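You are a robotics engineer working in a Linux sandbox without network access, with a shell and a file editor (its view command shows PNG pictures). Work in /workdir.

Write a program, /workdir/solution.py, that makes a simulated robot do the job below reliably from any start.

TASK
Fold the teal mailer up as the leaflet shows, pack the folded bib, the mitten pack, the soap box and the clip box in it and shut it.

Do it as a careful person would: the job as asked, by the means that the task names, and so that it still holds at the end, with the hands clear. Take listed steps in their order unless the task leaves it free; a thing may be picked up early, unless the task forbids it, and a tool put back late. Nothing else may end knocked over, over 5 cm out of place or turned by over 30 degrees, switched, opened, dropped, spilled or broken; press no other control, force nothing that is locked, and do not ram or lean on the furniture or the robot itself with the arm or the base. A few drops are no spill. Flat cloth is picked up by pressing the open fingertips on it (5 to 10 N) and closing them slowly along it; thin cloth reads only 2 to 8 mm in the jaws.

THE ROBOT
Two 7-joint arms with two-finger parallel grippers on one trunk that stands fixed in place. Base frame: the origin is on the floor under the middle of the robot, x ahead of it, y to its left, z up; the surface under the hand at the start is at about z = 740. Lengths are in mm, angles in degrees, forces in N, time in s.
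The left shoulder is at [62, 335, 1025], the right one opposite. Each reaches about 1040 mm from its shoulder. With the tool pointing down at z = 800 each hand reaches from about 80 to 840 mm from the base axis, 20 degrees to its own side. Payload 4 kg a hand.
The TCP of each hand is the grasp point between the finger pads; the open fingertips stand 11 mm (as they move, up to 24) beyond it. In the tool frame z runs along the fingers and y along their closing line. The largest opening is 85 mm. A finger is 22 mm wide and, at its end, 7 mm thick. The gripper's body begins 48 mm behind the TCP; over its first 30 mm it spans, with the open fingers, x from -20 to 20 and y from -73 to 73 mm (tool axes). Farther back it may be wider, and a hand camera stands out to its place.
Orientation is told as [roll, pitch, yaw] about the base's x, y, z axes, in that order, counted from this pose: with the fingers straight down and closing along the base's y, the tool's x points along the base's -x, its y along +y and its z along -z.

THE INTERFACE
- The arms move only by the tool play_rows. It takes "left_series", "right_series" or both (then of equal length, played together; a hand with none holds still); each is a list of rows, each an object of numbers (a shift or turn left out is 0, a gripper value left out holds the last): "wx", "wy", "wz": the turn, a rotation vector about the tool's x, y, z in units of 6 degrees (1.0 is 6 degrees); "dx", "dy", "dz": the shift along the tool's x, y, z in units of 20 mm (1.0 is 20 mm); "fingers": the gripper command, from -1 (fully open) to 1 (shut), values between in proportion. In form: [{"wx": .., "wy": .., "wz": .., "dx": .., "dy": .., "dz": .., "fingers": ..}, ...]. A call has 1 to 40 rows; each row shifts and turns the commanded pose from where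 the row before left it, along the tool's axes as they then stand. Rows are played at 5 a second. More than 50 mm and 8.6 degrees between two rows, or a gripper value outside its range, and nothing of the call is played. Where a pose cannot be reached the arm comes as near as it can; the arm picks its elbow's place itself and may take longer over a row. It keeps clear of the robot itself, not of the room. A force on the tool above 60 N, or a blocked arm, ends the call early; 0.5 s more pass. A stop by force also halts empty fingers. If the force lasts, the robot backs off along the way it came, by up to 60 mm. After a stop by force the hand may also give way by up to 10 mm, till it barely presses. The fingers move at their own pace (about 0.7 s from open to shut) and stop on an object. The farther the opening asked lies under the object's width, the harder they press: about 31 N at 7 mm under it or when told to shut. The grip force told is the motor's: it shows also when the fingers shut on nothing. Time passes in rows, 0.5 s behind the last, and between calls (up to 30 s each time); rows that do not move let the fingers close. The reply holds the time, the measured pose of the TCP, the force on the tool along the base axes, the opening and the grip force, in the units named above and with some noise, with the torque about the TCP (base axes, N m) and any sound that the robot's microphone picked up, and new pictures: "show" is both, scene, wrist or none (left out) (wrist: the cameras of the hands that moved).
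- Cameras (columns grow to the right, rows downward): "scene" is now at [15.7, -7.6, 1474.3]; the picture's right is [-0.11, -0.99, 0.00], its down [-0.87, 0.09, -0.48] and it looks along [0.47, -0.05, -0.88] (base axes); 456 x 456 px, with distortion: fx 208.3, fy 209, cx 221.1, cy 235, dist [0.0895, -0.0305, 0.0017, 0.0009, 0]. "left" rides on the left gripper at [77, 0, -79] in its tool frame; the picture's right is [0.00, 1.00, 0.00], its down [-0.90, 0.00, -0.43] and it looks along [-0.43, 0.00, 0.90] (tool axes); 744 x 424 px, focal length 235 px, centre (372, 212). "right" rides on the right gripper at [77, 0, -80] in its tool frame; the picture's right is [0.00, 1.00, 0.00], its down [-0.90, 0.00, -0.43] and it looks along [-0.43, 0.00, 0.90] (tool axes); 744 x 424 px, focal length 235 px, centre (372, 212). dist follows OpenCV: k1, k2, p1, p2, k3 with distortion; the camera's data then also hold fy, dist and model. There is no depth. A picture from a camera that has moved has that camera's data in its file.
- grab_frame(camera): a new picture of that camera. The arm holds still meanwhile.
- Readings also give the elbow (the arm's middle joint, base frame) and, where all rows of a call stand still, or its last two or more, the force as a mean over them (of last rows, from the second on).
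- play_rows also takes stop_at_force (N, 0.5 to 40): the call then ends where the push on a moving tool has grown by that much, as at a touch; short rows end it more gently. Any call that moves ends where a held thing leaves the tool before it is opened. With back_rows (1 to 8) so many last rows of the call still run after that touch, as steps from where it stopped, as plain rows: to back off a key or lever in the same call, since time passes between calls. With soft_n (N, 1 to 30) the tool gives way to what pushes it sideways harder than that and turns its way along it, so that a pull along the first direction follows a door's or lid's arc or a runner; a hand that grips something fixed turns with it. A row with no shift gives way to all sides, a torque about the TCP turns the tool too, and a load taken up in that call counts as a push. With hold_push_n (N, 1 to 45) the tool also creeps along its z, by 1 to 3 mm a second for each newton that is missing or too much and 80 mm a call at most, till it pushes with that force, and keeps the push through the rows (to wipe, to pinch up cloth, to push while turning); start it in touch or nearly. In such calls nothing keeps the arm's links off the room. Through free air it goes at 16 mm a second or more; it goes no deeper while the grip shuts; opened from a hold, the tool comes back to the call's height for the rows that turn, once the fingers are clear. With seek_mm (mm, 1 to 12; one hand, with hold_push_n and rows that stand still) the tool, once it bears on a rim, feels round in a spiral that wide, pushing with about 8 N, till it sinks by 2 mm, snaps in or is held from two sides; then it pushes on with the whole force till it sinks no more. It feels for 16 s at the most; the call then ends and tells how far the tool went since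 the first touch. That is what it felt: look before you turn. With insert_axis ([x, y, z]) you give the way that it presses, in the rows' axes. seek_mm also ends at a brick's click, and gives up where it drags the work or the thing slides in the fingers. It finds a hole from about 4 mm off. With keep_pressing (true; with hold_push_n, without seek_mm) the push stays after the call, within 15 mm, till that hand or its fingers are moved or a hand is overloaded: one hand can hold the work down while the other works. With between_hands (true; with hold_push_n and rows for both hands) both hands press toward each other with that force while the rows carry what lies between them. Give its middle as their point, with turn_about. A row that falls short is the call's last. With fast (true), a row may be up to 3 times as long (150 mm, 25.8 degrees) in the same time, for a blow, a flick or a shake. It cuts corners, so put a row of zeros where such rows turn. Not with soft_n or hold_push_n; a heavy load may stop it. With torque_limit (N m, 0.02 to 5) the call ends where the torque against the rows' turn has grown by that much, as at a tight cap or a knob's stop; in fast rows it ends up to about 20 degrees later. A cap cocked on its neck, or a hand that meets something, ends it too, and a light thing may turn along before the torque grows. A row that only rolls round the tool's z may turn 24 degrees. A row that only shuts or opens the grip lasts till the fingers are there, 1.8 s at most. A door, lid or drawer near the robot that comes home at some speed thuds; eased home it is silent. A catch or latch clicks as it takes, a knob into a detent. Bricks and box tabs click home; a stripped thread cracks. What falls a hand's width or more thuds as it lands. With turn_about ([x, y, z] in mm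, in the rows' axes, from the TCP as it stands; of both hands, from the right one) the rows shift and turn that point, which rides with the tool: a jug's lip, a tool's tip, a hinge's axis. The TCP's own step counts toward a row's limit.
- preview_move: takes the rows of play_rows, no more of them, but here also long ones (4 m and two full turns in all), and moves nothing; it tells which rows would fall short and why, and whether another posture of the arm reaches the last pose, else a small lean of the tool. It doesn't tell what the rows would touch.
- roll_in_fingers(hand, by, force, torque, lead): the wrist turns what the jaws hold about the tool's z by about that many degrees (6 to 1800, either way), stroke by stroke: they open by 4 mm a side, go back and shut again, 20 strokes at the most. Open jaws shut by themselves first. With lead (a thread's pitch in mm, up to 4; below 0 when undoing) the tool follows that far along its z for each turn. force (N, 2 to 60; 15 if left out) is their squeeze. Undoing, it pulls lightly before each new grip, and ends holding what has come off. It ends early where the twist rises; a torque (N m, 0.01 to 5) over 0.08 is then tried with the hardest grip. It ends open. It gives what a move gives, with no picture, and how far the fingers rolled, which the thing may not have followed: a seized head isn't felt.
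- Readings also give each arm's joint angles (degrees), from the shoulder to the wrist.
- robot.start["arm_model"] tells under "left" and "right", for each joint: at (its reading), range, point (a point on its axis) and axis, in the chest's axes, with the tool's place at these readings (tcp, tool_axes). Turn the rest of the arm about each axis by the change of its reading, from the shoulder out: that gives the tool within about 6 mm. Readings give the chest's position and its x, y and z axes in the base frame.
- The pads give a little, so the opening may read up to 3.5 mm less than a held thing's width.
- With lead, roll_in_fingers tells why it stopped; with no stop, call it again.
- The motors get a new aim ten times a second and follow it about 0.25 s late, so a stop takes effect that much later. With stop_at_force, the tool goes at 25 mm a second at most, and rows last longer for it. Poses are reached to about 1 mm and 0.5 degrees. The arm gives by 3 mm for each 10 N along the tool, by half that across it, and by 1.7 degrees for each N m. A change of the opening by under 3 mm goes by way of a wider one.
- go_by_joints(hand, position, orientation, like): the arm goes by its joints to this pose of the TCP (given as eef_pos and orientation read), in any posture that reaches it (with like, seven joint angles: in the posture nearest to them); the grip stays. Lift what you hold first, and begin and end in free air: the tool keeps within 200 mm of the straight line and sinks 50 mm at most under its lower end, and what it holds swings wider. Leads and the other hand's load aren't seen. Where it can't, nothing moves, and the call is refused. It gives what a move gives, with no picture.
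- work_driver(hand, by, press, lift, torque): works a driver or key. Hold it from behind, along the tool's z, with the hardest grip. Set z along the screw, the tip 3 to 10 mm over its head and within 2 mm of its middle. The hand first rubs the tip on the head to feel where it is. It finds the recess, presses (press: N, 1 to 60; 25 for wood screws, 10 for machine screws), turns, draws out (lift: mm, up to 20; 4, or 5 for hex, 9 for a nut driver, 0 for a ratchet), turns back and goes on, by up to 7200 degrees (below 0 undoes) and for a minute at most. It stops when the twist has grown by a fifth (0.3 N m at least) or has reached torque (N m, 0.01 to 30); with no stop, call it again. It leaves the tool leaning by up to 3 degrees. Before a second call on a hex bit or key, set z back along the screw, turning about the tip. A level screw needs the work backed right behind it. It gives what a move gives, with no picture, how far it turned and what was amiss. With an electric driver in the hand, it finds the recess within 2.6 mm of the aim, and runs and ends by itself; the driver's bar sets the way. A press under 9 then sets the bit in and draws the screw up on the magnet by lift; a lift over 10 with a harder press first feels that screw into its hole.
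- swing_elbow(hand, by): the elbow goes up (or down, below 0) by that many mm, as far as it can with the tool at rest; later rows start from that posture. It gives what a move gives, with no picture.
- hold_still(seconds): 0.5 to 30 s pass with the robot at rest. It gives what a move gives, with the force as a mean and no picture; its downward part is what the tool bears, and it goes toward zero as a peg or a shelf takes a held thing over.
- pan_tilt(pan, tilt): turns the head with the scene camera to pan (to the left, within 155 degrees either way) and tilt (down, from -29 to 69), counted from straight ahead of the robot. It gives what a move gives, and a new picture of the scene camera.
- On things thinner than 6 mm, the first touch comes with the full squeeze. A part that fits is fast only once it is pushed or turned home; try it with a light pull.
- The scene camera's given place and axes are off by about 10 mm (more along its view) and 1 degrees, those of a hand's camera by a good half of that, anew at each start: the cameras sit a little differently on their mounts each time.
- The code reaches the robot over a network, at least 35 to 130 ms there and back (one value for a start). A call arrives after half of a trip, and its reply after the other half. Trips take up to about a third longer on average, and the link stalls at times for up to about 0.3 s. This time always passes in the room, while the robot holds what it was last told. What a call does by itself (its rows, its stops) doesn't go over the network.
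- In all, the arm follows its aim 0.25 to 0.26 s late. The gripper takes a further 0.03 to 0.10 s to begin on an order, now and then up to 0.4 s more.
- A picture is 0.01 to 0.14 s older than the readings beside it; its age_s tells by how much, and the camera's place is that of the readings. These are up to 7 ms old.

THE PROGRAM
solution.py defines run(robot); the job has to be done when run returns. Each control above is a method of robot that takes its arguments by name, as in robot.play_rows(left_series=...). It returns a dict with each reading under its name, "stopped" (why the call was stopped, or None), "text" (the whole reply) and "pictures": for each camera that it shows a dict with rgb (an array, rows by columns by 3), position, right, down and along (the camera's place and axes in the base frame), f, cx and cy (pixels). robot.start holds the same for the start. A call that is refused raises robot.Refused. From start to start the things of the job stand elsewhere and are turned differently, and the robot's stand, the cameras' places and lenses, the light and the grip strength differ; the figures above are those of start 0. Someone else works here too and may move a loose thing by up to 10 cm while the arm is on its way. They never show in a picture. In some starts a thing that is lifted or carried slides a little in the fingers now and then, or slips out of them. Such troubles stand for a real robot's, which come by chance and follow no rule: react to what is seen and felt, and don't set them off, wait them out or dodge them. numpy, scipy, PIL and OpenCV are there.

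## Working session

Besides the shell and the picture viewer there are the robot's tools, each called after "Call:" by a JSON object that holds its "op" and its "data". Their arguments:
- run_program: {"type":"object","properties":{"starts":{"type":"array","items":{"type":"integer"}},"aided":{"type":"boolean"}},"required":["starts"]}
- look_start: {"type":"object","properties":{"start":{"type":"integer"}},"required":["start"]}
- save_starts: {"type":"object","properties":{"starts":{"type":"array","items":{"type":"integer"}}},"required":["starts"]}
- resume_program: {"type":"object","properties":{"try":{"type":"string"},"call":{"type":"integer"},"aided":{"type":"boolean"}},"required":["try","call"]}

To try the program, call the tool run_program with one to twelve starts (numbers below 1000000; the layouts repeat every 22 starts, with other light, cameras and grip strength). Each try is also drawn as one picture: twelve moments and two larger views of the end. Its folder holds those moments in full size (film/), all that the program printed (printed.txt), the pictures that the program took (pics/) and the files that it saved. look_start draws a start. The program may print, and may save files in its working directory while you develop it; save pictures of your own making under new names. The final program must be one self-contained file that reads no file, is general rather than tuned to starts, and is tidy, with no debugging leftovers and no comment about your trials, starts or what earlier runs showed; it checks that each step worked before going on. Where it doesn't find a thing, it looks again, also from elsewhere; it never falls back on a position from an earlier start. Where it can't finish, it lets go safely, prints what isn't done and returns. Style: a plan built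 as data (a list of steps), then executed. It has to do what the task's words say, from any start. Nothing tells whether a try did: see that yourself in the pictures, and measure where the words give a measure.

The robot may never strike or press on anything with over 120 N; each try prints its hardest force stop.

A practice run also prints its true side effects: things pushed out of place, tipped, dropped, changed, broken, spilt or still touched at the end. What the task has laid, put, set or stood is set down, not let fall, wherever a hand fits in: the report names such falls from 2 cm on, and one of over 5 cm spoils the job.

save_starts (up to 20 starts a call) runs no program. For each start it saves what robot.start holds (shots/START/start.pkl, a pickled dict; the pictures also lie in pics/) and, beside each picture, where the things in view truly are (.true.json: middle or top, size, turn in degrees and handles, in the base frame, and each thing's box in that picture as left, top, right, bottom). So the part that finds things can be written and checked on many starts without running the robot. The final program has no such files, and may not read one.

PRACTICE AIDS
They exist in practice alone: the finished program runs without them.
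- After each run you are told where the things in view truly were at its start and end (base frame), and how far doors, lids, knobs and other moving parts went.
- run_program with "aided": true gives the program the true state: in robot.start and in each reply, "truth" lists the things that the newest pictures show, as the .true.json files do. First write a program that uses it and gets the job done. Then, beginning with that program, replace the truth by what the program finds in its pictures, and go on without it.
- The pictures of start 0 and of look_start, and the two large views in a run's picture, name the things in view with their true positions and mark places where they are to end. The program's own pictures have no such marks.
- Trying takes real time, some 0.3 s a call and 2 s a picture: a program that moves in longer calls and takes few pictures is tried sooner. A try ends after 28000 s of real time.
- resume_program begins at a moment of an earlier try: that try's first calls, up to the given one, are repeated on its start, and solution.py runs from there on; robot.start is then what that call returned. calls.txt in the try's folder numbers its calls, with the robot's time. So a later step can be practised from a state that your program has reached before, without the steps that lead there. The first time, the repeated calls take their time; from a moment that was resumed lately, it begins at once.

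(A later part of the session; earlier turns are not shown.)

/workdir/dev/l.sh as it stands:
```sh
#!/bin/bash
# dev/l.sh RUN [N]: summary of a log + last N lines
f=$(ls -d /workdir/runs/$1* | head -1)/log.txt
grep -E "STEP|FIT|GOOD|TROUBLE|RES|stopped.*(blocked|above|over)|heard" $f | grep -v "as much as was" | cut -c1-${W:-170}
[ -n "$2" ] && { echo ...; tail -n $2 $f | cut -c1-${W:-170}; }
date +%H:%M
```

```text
truly, parts that move: teal mailer left wall top turns from 90 (shut) to 0 (open) degrees: 0 at the start, -0.5 to 98.8 on the way, 90.6 at the end; teal mailer left front ear turns from 90 (shut) to 0 (open) degrees: -0 at the start, -0 to 152.3 on the way, 89.5 at the end; teal mailer left outer wall turns from 90 (shut) to 0 (open) degrees: -0 at the start, -0.3 to 90.4 on the way, 89.6 at the end; teal mailer left inner wall turns from 90 (shut) to 0 (open) degrees: 0 at the start, 0 to 109.7 on the way, 88.7 at the end; teal mailer left back ear turns from 90 (shut) to 0 (open) degrees: 0 at the start, -34.3 to 145.8 on the way, 89.5 at the end; teal mailer front wall turns from 90 (shut) to 0 (open) degrees: 0 at the start, 0 to 89.6 on the way, 88.1 at the end; teal mailer right inner wall turns from 90 (shut) to 0 (open) degrees: 0 at the start, 0 to 100.2 on the way, 87.3 at the end; teal mailer right wall top turns from 90 (shut) to 0 (open) degrees: 0 at the start, 0 to 98.7 on the way, 92 at the end
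done 2257s

start 28: the program ran to its end; ended at 1578 s after 464 calls; force stops 0; side effects: none; picture: runs/067_start28/film.png
truly, at the start (base frame, mm): teal mailer middle [534.0, 91.0, 741.0], turned -103.0 degrees; folded bib middle [658.0, 369.0, 748.0], turned 20.0 degrees; teal mailer inside top [538.0, 90.0, 743.0], turned -103.0 degrees; mitten pack middle [471.0, 342.0, 748.0], turned 137.0 degrees; soap box middle [455.0, -220.0, 749.0], turned -133.0 degrees; clip box middle [757.0, -150.0, 748.0], turned 120.0 degrees; teal mailer left inner wall middle [581.0, 289.0, 741.0], turned to 0.0 degrees (shut 90.0, open 0.0); teal mailer left wall top middle [573.0, 256.0, 741.0], turned to 0.0 degrees (shut 90.0, open 0.0); teal mailer left outer wall middle [565.0, 222.0, 741.0], turned to -0.0 degrees (shut 90.0, open 0.0); teal mailer left front ear middle [475.0, 235.0, 741.0], turned to -0.0 degrees (shut 90.0, open 0.0); teal mailer right inner wall middle [487.0, -108.0, 741.0], turned to 0.0 degrees (shut 90.0, open 0.0); teal mailer right wall top middle [495.0, -75.0, 741.0], turned to 0.0 degrees (shut 90.0, open 0.0); teal mailer left back ear middle [651.0, 193.0, 741.0], turned to 0.0 degrees (shut 90.0, open 0.0); teal mailer right outer wall middle [503.0, -41.0, 741.0], turned to -0.0 degrees (shut 90.0, open 0.0); teal mailer right front ear middle [416.0, -12.0, 741.0], turned to -0.0 degrees (shut 90.0, open 0.0); teal mailer right back ear middle [593.0, -54.0, 741.0], turned to 0.0 degrees (shut 90.0, open 0.0)
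truly, at the end (base frame, mm): teal mailer middle [514.0, -8.0, 741.0], turned -94.0 degrees; folded bib middle [526.0, 53.0, 751.0], turned 175.0 degrees; teal mailer inside top [518.0, -8.0, 743.0], turned -94.0 degrees; mitten pack middle [517.0, -66.0, 751.0], turned -5.0 degrees; soap box middle [543.0, -11.0, 752.0], turned -95.0 degrees; clip box middle [497.0, -6.0, 751.0], turned 84.0 degrees; teal mailer left wall top middle [521.0, 92.0, 805.0], turned to 89.9 degrees (shut 90.0, open 0.0); teal mailer right wall top middle [508.0, -108.0, 805.0], turned to 89.6 degrees (shut 90.0, open 0.0); teal mailer left outer wall middle [522.0, 95.0, 773.0], turned to 89.6 degrees (shut 90.0, open 0.0); teal mailer right outer wall middle [507.0, -111.0, 773.0], turned to 89.6 degrees (shut 90.0, open 0.0); teal mailer left inner wall middle [521.0, 88.0, 774.0], turned to 89.5 degrees (shut 90.0, open 0.0); teal mailer left lid wing middle [521.0, 82.0, 779.0], turned to 95.6 degrees (shut 90.0, open 0.0); teal mailer right front ear middle [472.0, -105.0, 773.0], turned to 89.5 degrees (shut 90.0, open 0.0); teal mailer right lid wing middle [509.0, -98.0, 779.0], turned to 95.0 degrees (shut 90.0, open 0.0); teal mailer right inner wall middle [508.0, -104.0, 774.0], turned to 89.7 degrees (shut 90.0, open 0.0); blue plug middle [582.0, -555.0, 746.0], turned -90.0 degrees
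truly, parts that move: teal mailer left inner wall turns from 90 (shut) to 0 (open) degrees: 0 at the start, 0 to 109.7 on the way, 89.5 at the end; teal mailer left wall top turns from 90 (shut) to 0 (open) degrees: 0 at the start, -0.5 to 99.3 on the way, 89.9 at the end; teal mailer left outer wall turns from 90 (shut) to 0 (open) degrees: -0 at the start, -0.2 to 90.4 on the way, 89.6 at the end; teal mailer left front ear turns from 90 (shut) to 0 (open) degrees: -0 at the start, -0 to 148.5 on the way, 89.5 at the end; teal mailer right inner wall turns from 90 (shut) to 0 (open) degrees: 0 at the start, 0 to 109.4 on the way, 89.7 at the end; teal mailer right wall top turns from 90 (shut) to 0 (open) degrees: 0 at the start, 0 to 99 on the way, 89.6 at the end; teal mailer left back ear turns from 90 (shut) to 0 (open) degrees: 0 at the start, -27.9 to 144.3 on the way, 89.5 at the end; teal mailer right outer wall turns from 90 (shut) to 0 (open) degrees: -0 at the start, -0 to 90.2 on the way, 89.6 at the end
done 2074s

start 29: the program ran to its end; ended at 1521 s after 445 calls; force stops 0; side effects: none; picture: runs/067_start29/film.png
truly, at the start (base frame, mm): teal mailer middle [571.0, -49.0, 741.0], turned -113.0 degrees; folded bib middle [800.0, 93.0, 748.0], turned -18.0 degrees; teal mailer inside top [575.0, -51.0, 743.0], turned -113.0 degrees; mitten pack middle [685.0, 249.0, 748.0], turned -63.0 degrees; soap box middle [561.0, -410.0, 749.0], turned 12.0 degrees; clip box middle [728.0, -416.0, 748.0], turned 45.0 degrees; teal mailer left front ear middle [536.0, 103.0, 741.0], turned to -0.0 degrees (shut 90.0, open 0.0); teal mailer right inner wall middle [492.0, -238.0, 741.0], turned to 0.0 degrees (shut 90.0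, open 0.0); teal mailer right wall top middle [506.0, -206.0, 741.0], turned to 0.0 degrees (shut 90.0, open 0.0); teal mailer left outer wall middle [623.0, 75.0, 741.0], turned to -0.0 degrees (shut 90.0, open 0.0); teal mailer right outer wall middle [519.0, -174.0, 741.0], turned to -0.0 degrees (shut 90.0, open 0.0); teal mailer left wall top middle [637.0, 108.0, 741.0], turned to 0.0 degrees (shut 90.0, open 0.0); teal mailer left inner wall middle [650.0, 139.0, 741.0], turned to 0.0 degrees (shut 90.0, open 0.0); teal mailer front wall middle [486.0, -14.0, 741.0], turned to 0.0 degrees (shut 90.0, open 0.0); teal mailer right front ear middle [439.0, -131.0, 741.0], turned to -0.0 degrees (shut 90.0, open 0.0); teal mailer right back ear middle [606.0, -201.0, 741.0], turned to 0.0 degrees (shut 90.0, open 0.0)
truly, at the end (base frame, mm): teal mailer middle [514.0, -47.0, 741.0], turned -90.0 degrees; folded bib middle [527.0, 12.0, 751.0], turned -4.0 degrees; teal mailer inside top [518.0, -47.0, 743.0], turned -90.0 degrees; mitten pack middle [524.0, -107.0, 751.0], turned -176.0 degrees; soap box middle [544.0, -48.0, 752.0], turned 90.0 degrees; clip box middle [498.0, -47.0, 751.0], turned 90.0 degrees; teal mailer right wall top middle [515.0, -147.0, 805.0], turned to 89.3 degrees (shut 90.0, open 0.0); teal mailer left wall top middle [514.0, 53.0, 804.0], turned to 91.6 degrees (shut 90.0, open 0.0); teal mailer left outer wall middle [514.0, 56.0, 773.0], turned to 89.6 degrees (shut 90.0, open 0.0); teal mailer right outer wall middle [515.0, -151.0, 773.0], turned to 89.6 degrees (shut 90.0, open 0.0); teal mailer right lid wing middle [515.0, -138.0, 779.0], turned to 93.2 degrees (shut 90.0, open 0.0); teal mailer left lid wing middle [514.0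, 43.0, 779.0], turned to 93.9 degrees (shut 90.0, open 0.0); teal mailer right front ear middle [480.0, -148.0, 773.0], turned to 89.5 degrees (shut 90.0, open 0.0); teal mailer right inner wall middle [515.0, -144.0, 774.0], turned to 90.0 degrees (shut 90.0, open 0.0); teal mailer left inner wall middle [514.0, 49.0, 773.0], turned to 87.7 degrees (shut 90.0, open 0.0); teal mailer right back ear middle [548.0, -147.0, 771.0], turned to 89.5 degrees (shut 90.0, open 0.0)
truly, parts that move: teal mailer left front ear turns from 90 (shut) to 0 (open) degrees: -0 at the start, -0 to 152.6 on the way, 89.7 at the end; teal mailer right inner wall turns from 90 (shut) to 0 (open) degrees: 0 at the start, 0 to 109.7 on the way, 90 at the end; teal mailer right wall top turns from 90 (shut) to 0 (open) degrees: 0 at the start, 0 to 99.3 on the way, 89.3 at the end; teal mailer left outer wall turns from 90 (shut) to 0 (open) degrees: -0 at the start, -0 to 90.4 on the way, 89.6 at the end; teal mailer right outer wall turns from 90 (shut) to 0 (open) degrees: -0 at the start, -0 to 90.4 on the way, 89.6 at the end; teal mailer left wall top turns from 90 (shut) to 0 (open) degrees: 0 at the start, -0.5 to 98.9 on the way, 91.6 at the end; teal mailer left inner wall turns from 90 (shut) to 0 (open) degrees: 0 at the start, 0 to 109.2 on the way, 87.7 at the end; teal mailer front wall turns from 90 (shut) to 0 (open) degrees: 0 at the start, 0 to 90.1 on the way, 87 at the end
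done 2075s

start 24: the program ran to its end; ended at 1539 s after 448 calls; force stops 0; side effects: none; picture: runs/067_start24/film.png
truly, at the start (base frame, mm): teal mailer middle [525.0, 111.0, 741.0], turned -96.0 degrees; folded bib middle [780.0, 312.0, 748.0], turned 17.0 degrees; teal mailer inside top [529.0, 111.0, 743.0], turned -96.0 degrees; mitten pack middle [753.0, 444.0, 748.0], turned 39.0 degrees; soap box middle [781.0, -232.0, 749.0], turned 75.0 degrees; clip box middle [684.0, -184.0, 748.0], turned -49.0 degrees; blue plug middle [582.0, -505.0, 746.0], turned -90.0 degrees; fabric swatch middle [675.0, 824.0, 753.0], turned -90.0 degrees
truly, at the end (base frame, mm): teal mailer middle [517.0, -14.0, 741.0], turned -92.0 degrees; folded bib middle [531.0, 45.0, 751.0], turned -1.0 degrees; teal mailer inside top [521.0, -14.0, 743.0], turned -92.0 degrees; mitten pack middle [525.0, -75.0, 751.0], turned 2.0 degrees; soap box middle [549.0, -17.0, 752.0], turned 87.0 degrees; clip box middle [501.0, -12.0, 751.0], turned -91.0 degrees; teal mailer left wall top middle [521.0, 86.0, 804.0], turned to 91.1 degrees (shut 90.0, open 0.0); teal mailer right wall top middle [514.0, -114.0, 805.0], turned to 89.5 degrees (shut 90.0, open 0.0); teal mailer left outer wall middle [521.0, 90.0, 773.0], turned to 89.6 degrees (shut 90.0, open 0.0); teal mailer right outer wall middle [513.0, -117.0, 773.0], turned to 89.6 degrees (shut 90.0, open 0.0); teal mailer left lid wing middle [521.0, 77.0, 779.0], turned to 93.2 degrees (shut 90.0, open 0.0); teal mailer right lid wing middle [514.0, -104.0, 779.0], turned to 94.7 degrees (shut 90.0, open 0.0); teal mailer right inner wall middle [514.0, -110.0, 774.0], turned to 89.9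 degrees (shut 90.0, open 0.0); teal mailer right front ear middle [479.0, -113.0, 772.0], turned to 89.5 degrees (shut 90.0, open 0.0); teal mailer right back ear middle [546.0, -115.0, 771.0], turned to 89.5 degrees (shut 90.0, open 0.0); blue plug middle [582.0, -505.0, 746.0], turned -90.0 degrees
truly, parts that move: teal mailer left front ear turns from 90 (shut) to 0 (open) degrees: -0 at the start, -0 to 151.9 on the way, 89.6 at the end; teal mailer left outer wall turns from 90 (shut) to 0 (open) degrees: -0 at the start, -0.3 to 90.4 on the way, 89.6 at the end; teal mailer left wall top turns from 90 (shut) to 0 (open) degrees: 0 at the start, -0.5 to 99.5 on the way, 91.1 at the end; teal mailer left inner wall turns from 90 (shut) to 0 (open) degrees: 0 at the start, 0 to 109.4 on the way, 88.2 at the end; teal mailer front wall turns from 90 (shut) to 0 (open) degrees: 0 at the start, 0 to 89.8 on the way, 88.4 at the end; teal mailer left back ear turns from 90 (shut) to 0 (open) degrees: 0 at the start, -36.3 to 143.3 on the way, 89.5 at the end; teal mailer back wall turns from 90 (shut) to 0 (open) degrees: -0 at the start, -0 to 149.9 on the way, 91.2 at the end; teal mailer right front ear turns from 90 (shut) to 0 (open) degrees: -0 at the start, -0 to 152.7 on the way, 89.5 at the end
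done 2008s

start 37: the program ran to its end; ended at 248 s after 83 calls; force stops 0; side effects: gift mailer front is still touched; picture: runs/067_start37/film.png
truly, at the start (base frame, mm): teal mailer middle [599.0, -8.0, 741.0], turned -79.0 degrees; folded bib middle [540.0, 315.0, 748.0], turned -66.0 degrees; teal mailer inside top [603.0, -7.0, 743.0], turned -79.0 degrees; mitten pack middle [716.0, 288.0, 748.0], turned 34.0 degrees; soap box middle [568.0, -337.0, 749.0], turned -130.0 degrees; clip box middle [762.0, -401.0, 748.0], turned -69.0 degrees; teal mailer right front ear middle [533.0, -149.0, 741.0], turned to -0.0 degrees (shut 90.0, open 0.0); teal mailer left inner wall middle [561.0, 193.0, 741.0], turned to 0.0 degrees (shut 90.0, open 0.0); teal mailer left wall top middle [568.0, 159.0, 741.0], turned to 0.0 degrees (shut 90.0, open 0.0); teal mailer left front ear middle [486.0, 100.0, 741.0], turned to -0.0 degrees (shut 90.0, open 0.0); teal mailer right inner wall middle [636.0, -208.0, 741.0], turned to 0.0 degrees (shut 90.0, open 0.0); teal mailer left outer wall middle [574.0, 125.0, 741.0], turned to -0.0 degrees (shut 90.0, open 0.0); teal mailer right wall top middle [630.0, -175.0, 741.0], turned to 0.0 degrees (shut 90.0, open 0.0); teal mailer right outer wall middle [624.0, -140.0, 741.0], turned to -0.0 degrees (shut 90.0, open 0.0); teal mailer left back ear middle [665.0, 134.0, 741.0], turned to 0.0 degrees (shut 90.0, open 0.0); teal mailer front wall middle [509.0, -25.0, 741.0], turned to 0.0 degrees (shut 90.0, open 0.0)
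truly, at the end (base frame, mm): teal mailer middle [581.0, -22.0, 785.0], turned -90.0 degrees; folded bib middle [540.0, 315.0, 748.0], turned -66.0 degrees; teal mailer inside top [585.0, -22.0, 783.0], turned -90.0 degrees; mitten pack middle [716.0, 288.0, 748.0], turned 34.0 degrees; soap box middle [568.0, -337.0, 749.0], turned -130.0 degrees; clip box middle [762.0, -401.0, 748.0], turned -69.0 degrees; teal mailer right front ear middle [538.0, -150.0, 858.0], turned to 0.2 degrees (shut 90.0, open 0.0); teal mailer front wall middle [537.0, -23.0, 859.0], turned to 42.5 degrees (shut 90.0, open 0.0); teal mailer left outer wall middle [580.0, 113.0, 785.0], turned to 0.1 degrees (shut 90.0, open 0.0); teal mailer left back ear middle [653.0, 105.0, 742.0], turned to -0.1 degrees (shut 90.0, open 0.0); teal mailer left wall top middle [580.0, 147.0, 785.0], turned to -0.0 degrees (shut 90.0, open 0.0); teal mailer left front ear middle [536.0, 104.0, 858.0], turned to 0.0 degrees (shut 90.0, open 0.0); teal mailer right outer wall middle [582.0, -157.0, 785.0], turned to 0.3 degrees (shut 90.0, open 0.0); teal mailer left lid wing middle [746.0, 94.0, 742.0], turned to 0.2 degrees (shut 90.0, open 0.0); teal mailer back wall middle [655.0, -22.0, 742.0], turned to 44.7 degrees (shut 90.0, open 0.0); teal mailer left inner wall middle [580.0, 182.0, 785.0], turned to -0.0 degrees (shut 90.0, open 0.0)
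truly, parts that move: teal mailer right front ear turns from 90 (shut) to 0 (open) degrees: -0 at the start, -0 to 0.3 on the way, 0.2 at the end; teal mailer left inner wall turns from 90 (shut) to 0 (open) degrees: 0 at the start, 0 to 0 on the way, -0 at the end; teal mailer left wall top turns from 90 (shut) to 0 (open) degrees: 0 at the start, 0 to 0 on the way, -0 at the end; teal mailer left front ear turns from 90 (shut) to 0 (open) degrees: -0 at the start, -0 to -0 on the way, 0 at the end; teal mailer right inner wall turns from 90 (shut) to 0 (open) degrees: 0 at the start, 0 to 0 on the way, 0 at the end; teal mailer left outer wall turns from 90 (shut) to 0 (open) degrees: -0 at the start, -0 to 0.1 on the way, 0.1 at the end; teal mailer right wall top turns from 90 (shut) to 0 (open) degrees: 0 at the start, 0 to 0.4 on the way, 0.3 at the end; teal mailer right outer wall turns from 90 (shut) to 0 (open) degrees: -0 at the start, -0 to 0.4 on the way, 0.3 at the end
4 crease the front and back walls TROUBLE the left hand cannot reach where it should go

start 35: the program ran to its end; ended at 1616 s after 480 calls; force stops 0; side effects: none; picture: runs/067_start35/film.png
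truly, at the start (base frame, mm): teal mailer middle [498.0, -16.0, 741.0], turned -69.0 degrees; folded bib middle [511.0, 327.0, 748.0], turned 178.0 degrees; teal mailer inside top [502.0, -14.0, 743.0], turned -69.0 degrees; mitten pack middle [690.0, 302.0, 748.0], turned -34.0 degrees; soap box middle [555.0, -378.0, 749.0], turned -69.0 degrees; clip box middle [734.0, -165.0, 748.0], turned -105.0 degrees; teal mailer right wall top middle [559.0, -174.0, 741.0], turned to 0.0 degrees (shut 90.0, open 0.0); teal mailer right outer wall middle [547.0, -142.0, 741.0], turned to -0.0 degrees (shut 90.0, open 0.0); teal mailer right front ear middle [459.0, -167.0, 741.0], turned to -0.0 degrees (shut 90.0, open 0.0); teal mailer right inner wall middle [572.0, -206.0, 741.0], turned to 0.0 degrees (shut 90.0, open 0.0); teal mailer right back ear middle [629.0, -102.0, 741.0], turned to 0.0 degrees (shut 90.0, open 0.0); teal mailer left inner wall middle [425.0, 175.0, 741.0], turned to 0.0 degrees (shut 90.0, open 0.0); teal mailer left wall top middle [437.0, 143.0, 741.0], turned to 0.0 degrees (shut 90.0, open 0.0); teal mailer front wall middle [413.0, -49.0, 741.0], turned to 0.0 degrees (shut 90.0, open 0.0); teal mailer left outer wall middle [450.0, 110.0, 741.0], turned to -0.0 degrees (shut 90.0, open 0.0); teal mailer left front ear middle [368.0, 70.0, 741.0], turned to -0.0 degrees (shut 90.0, open 0.0)
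truly, at the end (base frame, mm): teal mailer middle [517.0, -9.0, 741.0], turned -91.0 degrees; folded bib middle [525.0, 48.0, 751.0], turned -4.0 degrees; teal mailer inside top [521.0, -9.0, 743.0], turned -91.0 degrees; mitten pack middle [525.0, -70.0, 751.0], turned -177.0 degrees; soap box middle [547.0, -8.0, 752.0], turned 87.0 degrees; clip box middle [502.0, -9.0, 751.0], turned -89.0 degrees; teal mailer left wall top middle [519.0, 91.0, 804.0], turned to 92.3 degrees (shut 90.0, open 0.0); teal mailer right wall top middle [516.0, -109.0, 804.0], turned to 91.1 degrees (shut 90.0, open 0.0); teal mailer left outer wall middle [519.0, 94.0, 773.0], turned to 89.6 degrees (shut 90.0, open 0.0); teal mailer right outer wall middle [516.0, -113.0, 773.0], turned to 89.6 degrees (shut 90.0, open 0.0); teal mailer left lid wing middle [519.0, 81.0, 779.0], turned to 94.0 degrees (shut 90.0, open 0.0); teal mailer right lid wing middle [516.0, -100.0, 779.0], turned to 92.7 degrees (shut 90.0, open 0.0); teal mailer right front ear middle [481.0, -109.0, 773.0], turned to 89.5 degrees (shut 90.0, open 0.0); teal mailer left inner wall middle [519.0, 87.0, 773.0], turned to 87.1 degrees (shut 90.0, open 0.0); teal mailer right inner wall middle [516.0, -105.0, 773.0], turned to 88.2 degrees (shut 90.0, open 0.0); teal mailer right back ear middle [549.0, -110.0, 771.0], turned to 89.5 degrees (shut 90.0, open 0.0)
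truly, parts that move: teal mailer right wall top turns from 90 (shut) to 0 (open) degrees: 0 at the start, 0 to 99.5 on the way, 91.1 at the end; teal mailer right outer wall turns from 90 (shut) to 0 (open) degrees: -0 at the start, -0 to 90.3 on the way, 89.6 at the end; teal mailer right front ear turns from 90 (shut) to 0 (open) degrees: -0 at the start, -0 to 151.3 on the way, 89.5 at the end; teal mailer right inner wall turns from 90 (shut) to 0 (open) degrees: 0 at the start, 0 to 99.2 on the way, 88.2 at the end; teal mailer right back ear turns from 90 (shut) to 0 (open) degrees: 0 at the start, -41.8 to 150.9 on the way, 89.5 at the end; teal mailer left inner wall turns from 90 (shut) to 0 (open) degrees: 0 at the start, 0 to 108.6 on the way, 87.1 at the end; teal mailer left wall top turns from 90 (shut) to 0 (open) degrees: 0 at the start, -0.5 to 99.3 on the way, 92.3 at the end; teal mailer front wall turns from 90 (shut) to 0 (open) degrees: 0 at the start, 0 to 89.6 on the way, 86.5 at the end
done 2116s

start 27: the program ran to its end; ended at 1611 s after 469 calls; force stops 0; side effects: none; picture: runs/067_start27/film.png
truly, at the start (base frame, mm): teal mailer middle [511.0, 45.0, 741.0], turned -79.0 degrees; folded bib middle [766.0, 286.0, 748.0], turned -63.0 degrees; teal mailer inside top [515.0, 46.0, 743.0], turned -79.0 degrees; mitten pack middle [704.0, 449.0, 748.0], turned -52.0 degrees; soap box middle [754.0, -278.0, 749.0], turned 170.0 degrees; clip box middle [668.0, -199.0, 748.0], turned -65.0 degrees; teal mailer left inner wall middle [472.0, 246.0, 741.0], turned to 0.0 degrees (shut 90.0, open 0.0); teal mailer left wall top middle [478.0, 212.0, 741.0], turned to 0.0 degrees (shut 90.0, open 0.0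); teal mailer right wall top middle [544.0, -121.0, 741.0], turned to 0.0 degrees (shut 90.0, open 0.0); teal mailer right outer wall middle [537.0, -87.0, 741.0], turned to -0.0 degrees (shut 90.0, open 0.0); teal mailer left back ear middle [576.0, 187.0, 741.0], turned to 0.0 degrees (shut 90.0, open 0.0); teal mailer right inner wall middle [551.0, -155.0, 741.0], turned to 0.0 degrees (shut 90.0, open 0.0); teal mailer left outer wall middle [485.0, 178.0, 741.0], turned to -0.0 degrees (shut 90.0, open 0.0); teal mailer right front ear middle [447.0, -97.0, 741.0], turned to -0.0 degrees (shut 90.0, open 0.0); teal mailer right back ear middle [625.0, -62.0, 741.0], turned to 0.0 degrees (shut 90.0, open 0.0); teal mailer left lid wing middle [669.0, 194.0, 741.0], turned to 0.0 degrees (shut 90.0, open 0.0)
truly, at the end (base frame, mm): teal mailer middle [517.0, -6.0, 741.0], turned -92.0 degrees; folded bib middle [532.0, 55.0, 751.0], turned -3.0 degrees; teal mailer inside top [521.0, -7.0, 743.0], turned -92.0 degrees; mitten pack middle [521.0, -66.0, 751.0], turned 177.0 degrees; soap box middle [547.0, -7.0, 752.0], turned 88.0 degrees; clip box middle [501.0, -5.0, 751.0], turned -90.0 degrees; teal mailer left wall top middle [520.0, 94.0, 805.0], turned to 90.3 degrees (shut 90.0, open 0.0); teal mailer right wall top middle [514.0, -107.0, 804.0], turned to 91.0 degrees (shut 90.0, open 0.0); teal mailer left outer wall middle [520.0, 97.0, 773.0], turned to 89.6 degrees (shut 90.0, open 0.0); teal mailer right outer wall middle [513.0, -110.0, 773.0], turned to 89.6 degrees (shut 90.0, open 0.0); teal mailer left lid wing middle [520.0, 84.0, 779.0], turned to 94.0 degrees (shut 90.0, open 0.0); teal mailer left inner wall middle [520.0, 90.0,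 773.0], turned to 89.0 degrees (shut 90.0, open 0.0); teal mailer right lid wing middle [514.0, -96.0, 779.0], turned to 95.6 degrees (shut 90.0, open 0.0); teal mailer right inner wall middle [514.0, -103.0, 773.0], turned to 88.3 degrees (shut 90.0, open 0.0); teal mailer right front ear middle [479.0, -105.0, 773.0], turned to 89.5 degrees (shut 90.0, open 0.0); blue plug middle [583.0, -555.0, 746.0], turned -90.0 degrees
truly, parts that move: teal mailer left inner wall turns from 90 (shut) to 0 (open) degrees: 0 at the start, 0 to 109.5 on the way, 89 at the end; teal mailer left wall top turns from 90 (shut) to 0 (open) degrees: 0 at the start, -0.5 to 99.1 on the way, 90.3 at the end; teal mailer right wall top turns from 90 (shut) to 0 (open) degrees: 0 at the start, 0 to 99.2 on the way, 91 at the end; teal mailer right outer wall turns from 90 (shut) to 0 (open) degrees: -0 at the start, -0 to 90.4 on the way, 89.6 at the end; teal mailer left back ear turns from 90 (shut) to 0 (open) degrees: 0 at the start, -40.3 to 145.7 on the way, 89.5 at the end; teal mailer right inner wall turns from 90 (shut) to 0 (open) degrees: 0 at the start, 0 to 108.4 on the way, 88.3 at the end; teal mailer left outer wall turns from 90 (shut) to 0 (open) degrees: -0 at the start, -0 to 90.4 on the way, 89.6 at the end; teal mailer right front ear turns from 90 (shut) to 0 (open) degrees: -0 at the start, -0 to 151.1 on the way, 89.5 at the end
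done 2048s

start 32: the program ran to its end; ended at 1598 s after 485 calls; force stops 0; side effects: none; picture: runs/067_start32/film.png
truly, at the start (base frame, mm): teal mailer middle [591.0, -21.0, 741.0], turned -81.0 degrees; folded bib middle [596.0, 281.0, 748.0], turned 155.0 degrees; teal mailer inside top [595.0, -21.0, 743.0], turned -81.0 degrees; mitten pack middle [490.0, 304.0, 748.0], turned 153.0 degrees; soap box middle [655.0, -479.0, 749.0], turned 62.0 degrees; clip box middle [655.0, -354.0, 748.0], turned 122.0 degrees; teal mailer left wall top middle [565.0, 146.0, 741.0], turned to 0.0 degrees (shut 90.0, open 0.0); teal mailer left outer wall middle [570.0, 112.0, 741.0], turned to -0.0 degrees (shut 90.0, open 0.0); teal mailer left inner wall middle [560.0, 180.0, 741.0], turned to 0.0 degrees (shut 90.0, open 0.0); teal mailer left front ear middle [482.0, 90.0, 741.0], turned to -0.0 degrees (shut 90.0, open 0.0); teal mailer left back ear middle [661.0, 118.0, 741.0], turned to 0.0 degrees (shut 90.0, open 0.0); teal mailer right front ear middle [521.0, -161.0, 741.0], turned to -0.0 degrees (shut 90.0, open 0.0); teal mailer front wall middle [501.0, -36.0, 741.0], turned to 0.0 degrees (shut 90.0, open 0.0); teal mailer right inner wall middle [623.0, -223.0, 741.0], turned to 0.0 degrees (shut 90.0, open 0.0); teal mailer right wall top middle [618.0, -189.0, 741.0], turned to 0.0 degrees (shut 90.0, open 0.0); teal mailer right outer wall middle [612.0, -155.0, 741.0], turned to -0.0 degrees (shut 90.0, open 0.0)
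truly, at the end (base frame, mm): teal mailer middle [514.0, -27.0, 741.0], turned -91.0 degrees; folded bib middle [522.0, 32.0, 751.0], turned -4.0 degrees; teal mailer inside top [518.0, -27.0, 743.0], turned -91.0 degrees; mitten pack middle [522.0, -89.0, 751.0], turned 2.0 degrees; soap box middle [544.0, -29.0, 752.0], turned 89.0 degrees; clip box middle [498.0, -28.0, 751.0], turned 88.0 degrees; teal mailer left wall top middle [516.0, 73.0, 805.0], turned to 89.9 degrees (shut 90.0, open 0.0); teal mailer right wall top middle [512.0, -127.0, 805.0], turned to 89.6 degrees (shut 90.0, open 0.0); teal mailer left outer wall middle [516.0, 76.0, 773.0], turned to 89.6 degrees (shut 90.0, open 0.0); teal mailer right outer wall middle [512.0, -131.0, 773.0], turned to 89.6 degrees (shut 90.0, open 0.0); teal mailer left inner wall middle [516.0, 69.0, 774.0], turned to 89.4 degrees (shut 90.0, open 0.0); teal mailer left lid wing middle [516.0, 62.0, 779.0], turned to 97.1 degrees (shut 90.0, open 0.0); teal mailer right front ear middle [477.0, -127.0, 773.0], turned to 89.5 degrees (shut 90.0, open 0.0); teal mailer right lid wing middle [513.0, -117.0, 779.0], turned to 95.0 degrees (shut 90.0, open 0.0); teal mailer right inner wall middle [512.0, -124.0, 774.0], turned to 89.8 degrees (shut 90.0, open 0.0); teal mailer right back ear middle [545.0, -128.0, 771.0], turned to 89.5 degrees (shut 90.0, open 0.0)
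truly, parts that move: teal mailer left wall top turns from 90 (shut) to 0 (open) degrees: 0 at the start, -0.5 to 99.3 on the way, 89.9 at the end; teal mailer left outer wall turns from 90 (shut) to 0 (open) degrees: -0 at the start, -0.3 to 90.4 on the way, 89.6 at the end; teal mailer left inner wall turns from 90 (shut) to 0 (open) degrees: 0 at the start, 0 to 109.5 on the way, 89.4 at the end; teal mailer left front ear turns from 90 (shut) to 0 (open) degrees: -0 at the start, -0 to 150.1 on the way, 89.5 at the end; teal mailer left back ear turns from 90 (shut) to 0 (open) degrees: 0 at the start, -27.9 to 146.8 on the way, 89.5 at the end; teal mailer right front ear turns from 90 (shut) to 0 (open) degrees: -0 at the start, -0 to 152.8 on the way, 89.5 at the end; teal mailer front wall turns from 90 (shut) to 0 (open) degrees: 0 at the start, 0 to 89.8 on the way, 86.5 at the end; teal mailer right inner wall turns from 90 (shut) to 0 (open) degrees: 0 at the start, 0 to 109.6 on the way, 89.8 at the end
done 2102s

start 33: the program ran to its end; ended at 1653 s after 505 calls; force stops 0; side effects: none; picture: runs/067_start33/film.png
truly, at the start (base frame, mm): teal mailer middle [586.0, -6.0, 741.0], turned 145.0 degrees; folded bib middle [577.0, 258.0, 748.0], turned 150.0 degrees; teal mailer inside top [584.0, -9.0, 743.0], turned 145.0 degrees; mitten pack middle [724.0, 333.0, 748.0], turned 74.0 degrees; soap box middle [554.0, -338.0, 749.0], turned 98.0 degrees; clip box middle [642.0, -323.0, 748.0], turned 19.0 degrees; teal mailer lid middle [481.0, -154.0, 741.0], turned to -0.0 degrees (shut 90.0, open 0.0); teal mailer tuck flap middle [431.0, -225.0, 741.0], turned to -0.0 degrees (shut 90.0, open 0.0); teal mailer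 left lid wing middle [575.0, -222.0, 741.0], turned to 0.0 degrees (shut 90.0, open 0.0); teal mailer back wall middle [533.0, -81.0, 741.0], turned to -0.0 degrees (shut 90.0, open 0.0); teal mailer left back ear middle [637.0, -153.0, 741.0], turned to 0.0 degrees (shut 90.0, open 0.0); teal mailer right lid wing middle [386.0, -88.0, 741.0], turned to 0.0 degrees (shut 90.0, open 0.0); teal mailer right front ear middle [535.0, 142.0, 741.0], turned to -0.0 degrees (shut 90.0, open 0.0); teal mailer right back ear middle [430.0, -6.0, 741.0], turned to 0.0 degrees (shut 90.0, open 0.0); teal mailer right inner wall middle [420.0, 112.0, 741.0], turned to -0.0 degrees (shut 90.0, open 0.0); teal mailer left outer wall middle [697.0, -84.0, 741.0], turned to -0.0 degrees (shut 90.0, open 0.0)
truly, at the end (base frame, mm): teal mailer middle [522.0, 15.0, 741.0], turned -90.0 degrees; folded bib middle [529.0, 75.0, 751.0], turned 0.0 degrees; teal mailer inside top [526.0, 15.0, 743.0], turned -90.0 degrees; mitten pack middle [533.0, -46.0, 751.0], turned 4.0 degrees; soap box middle [549.0, 14.0, 752.0], turned -90.0 degrees; clip box middle [506.0, 16.0, 751.0], turned 89.0 degrees; teal mailer left wall top middle [522.0, 115.0, 805.0], turned to 90.1 degrees (shut 90.0, open 0.0); teal mailer right wall top middle [522.0, -85.0, 805.0], turned to 88.8 degrees (shut 90.0, open 0.0); teal mailer left outer wall middle [522.0, 119.0, 773.0], turned to 89.6 degrees (shut 90.0, open 0.0); teal mailer right outer wall middle [522.0, -89.0, 773.0], turned to 89.6 degrees (shut 90.0, open 0.0); teal mailer left inner wall middle [522.0, 111.0, 773.0], turned to 89.2 degrees (shut 90.0, open 0.0); teal mailer left lid wing middle [522.0, 104.0, 779.0], turned to 97.1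 degrees (shut 90.0, open 0.0); teal mailer right lid wing middle [523.0, -75.0, 779.0], turned to 94.0 degrees (shut 90.0, open 0.0); teal mailer right inner wall middle [522.0, -81.0, 774.0], turned to 90.5 degrees (shut 90.0, open 0.0); teal mailer right front ear middle [488.0, -85.0, 772.0], turned to 89.5 degrees (shut 90.0, open 0.0); teal mailer right back ear middle [555.0, -85.0, 771.0], turned to 89.5 degrees (shut 90.0, open 0.0)
truly, parts that move: teal mailer lid turns from 90 (shut) to 0 (open) degrees: -0 at the start, -5.7 to 91 on the way, 91 at the end; teal mailer tuck flap turns from 90 (shut) to 0 (open) degrees: -0 at the start, -0 to 93.8 on the way, 88.6 at the end; teal mailer left lid wing turns from 90 (shut) to 0 (open) degrees: 0 at the start, 0 to 162.4 on the way, 97.1 at the end; teal mailer back wall turns from 90 (shut) to 0 (open) degrees: -0 at the start, -0 to 152.4 on the way, 91.2 at the end; teal mailer left back ear turns from 90 (shut) to 0 (open) degrees: 0 at the start, -46.2 to 146 on the way, 89.5 at the end; teal mailer right lid wing turns from 90 (shut) to 0 (open) degrees: 0 at the start, 0 to 159.8 on the way, 94 at the end; teal mailer right front ear turns from 90 (shut) to 0 (open) degrees: -0 at the start, -0 to 151.8 on the way, 89.5 at the end; teal mailer right back ear turns from 90 (shut) to 0 (open) degrees: 0 at the start, -46.2 to 150.4 on the way, 89.5 at the end
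done 2075s

start 40: the program ran to its end; ended at 1602 s after 497 calls; force stops 0; side effects: none; picture: runs/067_start40/film.png
truly, at the start (base frame, mm): teal mailer middle [477.0, -50.0, 741.0], turned -118.0 degrees; folded bib middle [430.0, 190.0, 748.0], turned 92.0 degrees; teal mailer inside top [480.0, -52.0, 743.0], turned -118.0 degrees; mitten pack middle [694.0, 98.0, 748.0], turned 110.0 degrees; soap box middle [574.0, -369.0, 749.0], turned 158.0 degrees; clip box middle [443.0, -357.0, 748.0], turned -127.0 degrees; teal mailer right lid wing middle [585.0, -238.0, 741.0], turned to 0.0 degrees (shut 90.0, open 0.0); teal mailer right back ear middle [498.0, -205.0, 741.0], turned to 0.0 degrees (shut 90.0, open 0.0); teal mailer left wall top middle [556.0, 100.0, 741.0], turned to 0.0 degrees (shut 90.0, open 0.0); teal mailer left inner wall middle [572.0, 130.0, 741.0], turned to 0.0 degrees (shut 90.0, open 0.0); teal mailer left outer wall middle [539.0, 69.0, 741.0], turned to -0.0 degrees (shut 90.0, open 0.0); teal mailer left front ear middle [455.0, 104.0, 741.0], turned to -0.0 degrees (shut 90.0, open 0.0); teal mailer right wall top middle [398.0, -201.0, 741.0], turned to 0.0 degrees (shut 90.0, open 0.0); teal mailer right inner wall middle [382.0, -231.0, 741.0], turned to 0.0 degrees (shut 90.0, open 0.0); teal mailer right outer wall middle [414.0, -170.0, 741.0], turned to -0.0 degrees (shut 90.0, open 0.0); teal mailer left back ear middle [616.0, 20.0, 741.0], turned to 0.0 degrees (shut 90.0, open 0.0)
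truly, at the end (base frame, mm): teal mailer middle [514.0, -5.0, 741.0], turned -91.0 degrees; folded bib middle [526.0, 52.0, 751.0], turned -4.0 degrees; teal mailer inside top [518.0, -6.0, 743.0], turned -91.0 degrees; mitten pack middle [521.0, -66.0, 751.0], turned 3.0 degrees; soap box middle [543.0, -5.0, 752.0], turned -93.0 degrees; clip box middle [499.0, -5.0, 751.0], turned -91.0 degrees; teal mailer left wall top middle [517.0, 95.0, 805.0], turned to 89.2 degrees (shut 90.0, open 0.0); teal mailer right wall top middle [512.0, -106.0, 804.0], turned to 91.7 degrees (shut 90.0, open 0.0); teal mailer left outer wall middle [517.0, 98.0, 773.0], turned to 89.6 degrees (shut 90.0, open 0.0); teal mailer right outer wall middle [512.0, -109.0, 773.0], turned to 89.6 degrees (shut 90.0, open 0.0); teal mailer left lid wing middle [517.0, 84.0, 779.0], turned to 95.6 degrees (shut 90.0, open 0.0); teal mailer right front ear middle [477.0, -105.0, 773.0], turned to 89.6 degrees (shut 90.0, open 0.0); teal mailer right lid wing middle [512.0, -95.0, 779.0], turned to 95.4 degrees (shut 90.0, open 0.0); teal mailer right inner wall middle [512.0, -102.0, 773.0], turned to 87.6 degrees (shut 90.0, open 0.0); teal mailer right back ear middle [545.0, -106.0, 771.0], turned to 89.5 degrees (shut 90.0, open 0.0); teal mailer lid middle [514.0, -5.0, 802.0], turned to 91.0 degrees (shut 90.0, open 0.0)
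truly, parts that move: teal mailer right lid wing turns from 90 (shut) to 0 (open) degrees: 0 at the start, 0 to 160.8 on the way, 95.4 at the end; teal mailer right back ear turns from 90 (shut) to 0 (open) degrees: 0 at the start, -43.2 to 151.8 on the way, 89.5 at the end; teal mailer left wall top turns from 90 (shut) to 0 (open) degrees: 0 at the start, -0.5 to 99.4 on the way, 89.2 at the end; teal mailer left inner wall turns from 90 (shut) to 0 (open) degrees: 0 at the start, 0 to 109.4 on the way, 90.1 at the end; teal mailer left outer wall turns from 90 (shut) to 0 (open) degrees: -0 at the start, -1 to 90.4 on the way, 89.6 at the end; teal mailer left front ear turns from 90 (shut) to 0 (open) degrees: -0 at the start, -0 to 152.7 on the way, 89.7 at the end; teal mailer right wall top turns from 90 (shut) to 0 (open) degrees: 0 at the start, 0 to 99.3 on the way, 91.7 at the end; teal mailer right inner wall turns from 90 (shut) to 0 (open) degrees: 0 at the start, 0 to 99.7 on the way, 87.6 at the end
done 2053s
```

```bash
cd /workdir; dev/l.sh 067_start37 22 | tail -45; echo; for r in runs/067_*; do echo $r $(grep FIT $r/log.txt | tail -1 | cut -c1-140) "| lid tries" $(awk '/STEP 29/,0' $r/log.txt | grep -c FIT); done
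```

```text
STEP 0 find the mailer and the goods call 0 real 0s
   8 GOOD folded bib [-312.6  544.    23.8] 0.71 err[ 2.4  4.  -0.2]
   8 GOOD mitten pack [-284.5  717.7  123.9] 0.68 err[ 3.5  1.7 -0.1]
   8 GOOD soap box [340.  569.7 139.7] 0.44 err[ 3.   1.7 -0.3]
   8 GOOD clip box [402.2 762.2  20.2] 0.71 err[ 1.2  0.2 -0.8]
STEP 1 set aside goods that lie in the way call 6 real 267s
STEP 2 slide the blank to the table edge call 6 real 271s
   17 FIT True sup 0.99/781 [ 17.9 543.9  10.9] err[ 3.9  2.9 -0.1] t0  (2.0s)
   24 FIT True sup 0.98/445 [ 15.3 535.9   0.6] err[ 2.3 -4.1 -0.4] t0  (0.6s)
   32 FIT True sup 0.99/757 [ 20.3 570.9   0.1] err[3.3 2.9 0.1] t0  (1.4s)
   39 FIT True sup 0.98/762 [ 19.6 553.2  -0.1] err[ 3.6  3.2 -0.1] t0  (0.8s)
STEP 3 calibrate the hand cameras call 38 real 339s
   41 FIT True sup 0.99/865 [ 19.  553.9   0. ] err[3.  3.9 0. ] t0  (1.1s)
STEP 4 crease the front and back walls call 60 real 453s
   67 FIT True sup 0.99/769 [ 18.8 558.2   0.2] err[-0.2 -0.8  0.2] t0  (2.9s)
   74 FIT True sup 0.99/785 [ 19.4 558.9   0.2] err[ 0.4 -1.1  0.2] t0  (2.6s)
TROUBLE the left hand cannot reach where it should go
...
63 196s play r tip[-2.3 -2.1  2.7] F[ 0.3 -0.5  0.4] w85.3 j7 126 oF[-0.4 -0.3 -0.3] stopped in row 11 (right hand): the force on the tool changed by as much as was asked
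64 198s play r tip[-2.5 -1.9  2.7] F[ 1.3 -4.1  9.8] w85.7 j7 126 oF[-0.5 -0.  -0.4] 
65 200s play r tip[3.5 7.7 2.3] F[-1.8 -3.2  8.6] w86.2 j7 127 oF[0.3 0.6 0. ] 
66 202s play r tip[  4.4   8.3 224.5] F[ 0.4  0.6 -0.7] w85.1 j7 134 oF[-1.  -0.3 -0.2] 
   67 FIT True sup 0.99/769 [ 18.8 558.2   0.2] err[-0.2 -0.8  0.2] t0  (2.9s)
68 208s go_b l tip[121.9  97.6 150.4] F[-0.2 -0.3 -0.3] w85.3 j7 -20 oF[-0.7  0.2  0.1] 
69 210s play l tip[92.2 97.1 53.6] F[0.2 0.5 0.2] w85.3 j7 -16 oF[-0.6 -0.3  0.5] 
70 210s play l tip[92.8 97.2 16.8] F[ 0.2 -0.4 -0.4] w85.3 j7 -15 oF[-0.7  0.2  0.7] 
71 213s play l tip[92.3 97.2  5.4] F[-0.5 -0.4  0.6] w85.3 j7 -14 oF[-0.6 -1.2 -0.5] stopped in row 9 (left hand): the force on the tool changed by as much as was asked; 
72 215s play l tip[91.8 98.7  5. ] F[ 2.7 -6.2 18.2] w85.6 j7 -14 oF[-0.9  0.2  0.1] 
73 216s go_b r tip[170.3  36.1 290.7] F[-0.  -0.1  0. ] w85.1 j7 151 oF[ 2.3 -5.7 19.3] 
   74 FIT True sup 0.99/785 [ 19.4 558.9   0.2] err[ 0.4 -1.1  0.2] t0  (2.6s)
75 219s play r tip[169.8  36.2 289.6] F[-0.  -0.4 -0.1] w50.1 j7 151 oF[ 2.6 -6.5 18.6] 
76 228s go_b r tip[  80.2 -109.1  149.9] F[ 0.4 -0.   0.2] w50.1 j7 -12 oF[ 1.9 -5.2 17.9] 
77 236s play r tip[ 80.  -14.  151.8] F[-0.3 -0.2 -0.4] w50.1 j7 4 oF[ 1.1 -1.2 18.3] 
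78 238s play r tip[ 79.9 -20.3 141.5] F[ 0.8 -1.2 -0.8] w5.2 j7 1 oF[ 0.7 -1.4 17.9] 
79 239s play r tip[ 80.  -19.9 141.8] F[ 0.4 -2.1  0.1] w3.1 j7 2 oF[-0.3 -0.8 17.1] 
80 241s play r tip[ 80.  -20.  141.8] F[ 0.3 -2.   0.8] w3.1 j7 2 oF[ 0.6 -1.4 17.3] 
81 243s play r tip[ 78.1  84.4 163.2] F[-0.9 -6.6  3.7] w3.1 j7 62 oF[-2.   6.7 15.3] 
82 246s play r tip[ 79.5 -22.  130.2] F[-2.7  1.3  0.6] w4.0 j7 41 oF[ 1.6 -1.8 18.5] 
83 248s play l tip[92.5 98.4 92.6] F[-1.1 -0.   0.6] w85.1 j7 -22 oF[-1.1 -0.4  2.1] left hand out of reach, approached as far as the arm can: row 4 (row 4: joint 4 at it
TROUBLE the left hand cannot reach where it should go
03:57

runs/067_start23 446 FIT True sup 0.87/187 [-33.9 517. 2.4] err[ 1.1 -2. 0.4] t0 Li=91/91 Tu=62/89 RW=94 LW=92/94 (4.4s) | lid tries 2
runs/067_start24 442 FIT True sup 0.89/186 [ 15.2 515.6 -1.9] err[ 1.2 -1.4 0.1] t0 Li=92/91 Tu=62/89 RW=94 LW=87/93 (5.7s) | lid tries 2
runs/067_start26 583 FIT True sup 0.86/206 [ 10.1 515.4 -1.6] err[ 1.1 -0.6 0.4] t0 Li=91/91 Tu=63/89 RW=93 LW=86/90 (4.1s) | lid tries 2
runs/067_start27 463 FIT True sup 0.85/206 [ 7.1 516.1 -1.4] err[ 1.1 -0.9 0.6] t0 Li=91/91 Tu=64/89 RW=94 LW=89/94 (4.1s) | lid tries 2
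runs/067_start28 458 FIT True sup 0.88/192 [ 8.1 513.4 -3.8] err[ 0.1 -0.6 0.2] t0 Li=91/91 Tu=63/88 RW=94 LW=89/96 (7.7s) | lid tries 2
runs/067_start29 439 FIT True sup 0.89/214 [ 47.4 512.9 0.7] err[ 0.4 -1.1 0.7] t0 Li=91/91 Tu=62/89 RW=92 LW=101/94 (7.9s) | lid tries 2
runs/067_start32 479 FIT True sup 0.92/202 [ 28.6 513.4 -0.9] err[ 1.6 -0.6 0.1] t0 Li=89/91 Tu=61/88 RW=94 LW=105/97 (3.9s) | lid tries 2
runs/067_start33 499 FIT True sup 0.90/190 [-13.4 521.5 0.5] err[ 1.6 -0.5 0.5] t0 Li=92/91 Tu=61/89 RW=93 LW=104/97 (8.0s) | lid tries 2
runs/067_start35 474 FIT True sup 0.85/206 [ 10. 516.1 -0.8] err[ 1. -0.9 0.2] t0 Li=91/91 Tu=63/89 RW=92 LW=101/94 (3.9s) | lid tries 2
runs/067_start37 74 FIT True sup 0.99/785 [ 19.4 558.9 0.2] err[ 0.4 -1.1 0.2] t0 (2.6s) | lid tries 0
runs/067_start40 491 FIT True sup 0.83/183 [ 5.9 512.4 -1.5] err[ 0.9 -1.6 -0.5] t0 Li=91/91 Tu=61/89 RW=94 LW=89/96 (4.0s) | lid tries 2
runs/067_start43 456 FIT True sup 0.84/204 [ 34. 514.8 -3.3] err[ 1. -1.2 -0.3] t0 Li=91/91 Tu=63/89 RW=95 LW=85/93 (10.5s) | lid tries 2
```

```bash
cd /workdir; for r in runs/067_*; do echo $r $(grep ^STEP $r/log.txt | awk '{for(i=1;i<=NF;i++) if($i=="call") {c=$(i+1)}; if(NR>1) printf "%d ", c-p; p=c}'); done
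```

```text
runs/067_start23 7 0 30 22 28 18 10 10 12 10 10 10 12 10 24 12 16 6 42 40 20 20 6 9 6 7 9 11 6
runs/067_start24 6 16 8 23 35 18 10 10 12 10 10 10 12 10 23 12 16 6 42 39 20 20 6 9 6 7 9 11 6
runs/067_start26 6 0 33 22 28 18 10 10 12 10 10 10 12 10 23 12 17 6 127 65 20 47 6 9 6 7 9 11 6
runs/067_start27 7 16 34 22 28 18 10 10 12 10 10 10 12 10 23 12 17 6 43 39 20 20 6 9 6 7 9 11 6
runs/067_start28 6 31 15 23 28 18 10 10 12 10 10 10 12 10 23 12 16 6 43 39 20 20 6 9 6 7 9 11 6
runs/067_start29 6 0 27 22 28 18 10 10 12 10 10 10 12 10 23 12 16 6 43 39 20 20 6 9 6 7 9 11 6
runs/067_start32 6 0 40 22 28 18 10 10 12 10 10 10 12 10 23 12 16 6 43 39 20 48 6 9 6 7 9 11 6
runs/067_start33 6 16 73 22 28 18 10 10 12 10 10 10 12 10 23 12 16 6 42 39 20 20 6 9 6 7 9 11 6
runs/067_start35 6 16 35 22 28 18 10 10 12 10 10 10 12 10 23 12 17 6 54 39 20 20 6 9 6 7 9 11 6
runs/067_start37 6 0 32 22
runs/067_start40 6 31 42 22 35 18 10 10 12 10 10 10 12 10 23 12 17 6 42 39 20 20 6 9 6 7 9 11 6
runs/067_start43 6 16 15 23 28 18 10 10 12 10 10 10 12 10 23 12 16 6 43 51 20 20 6 9 6 7 9 11 6
```

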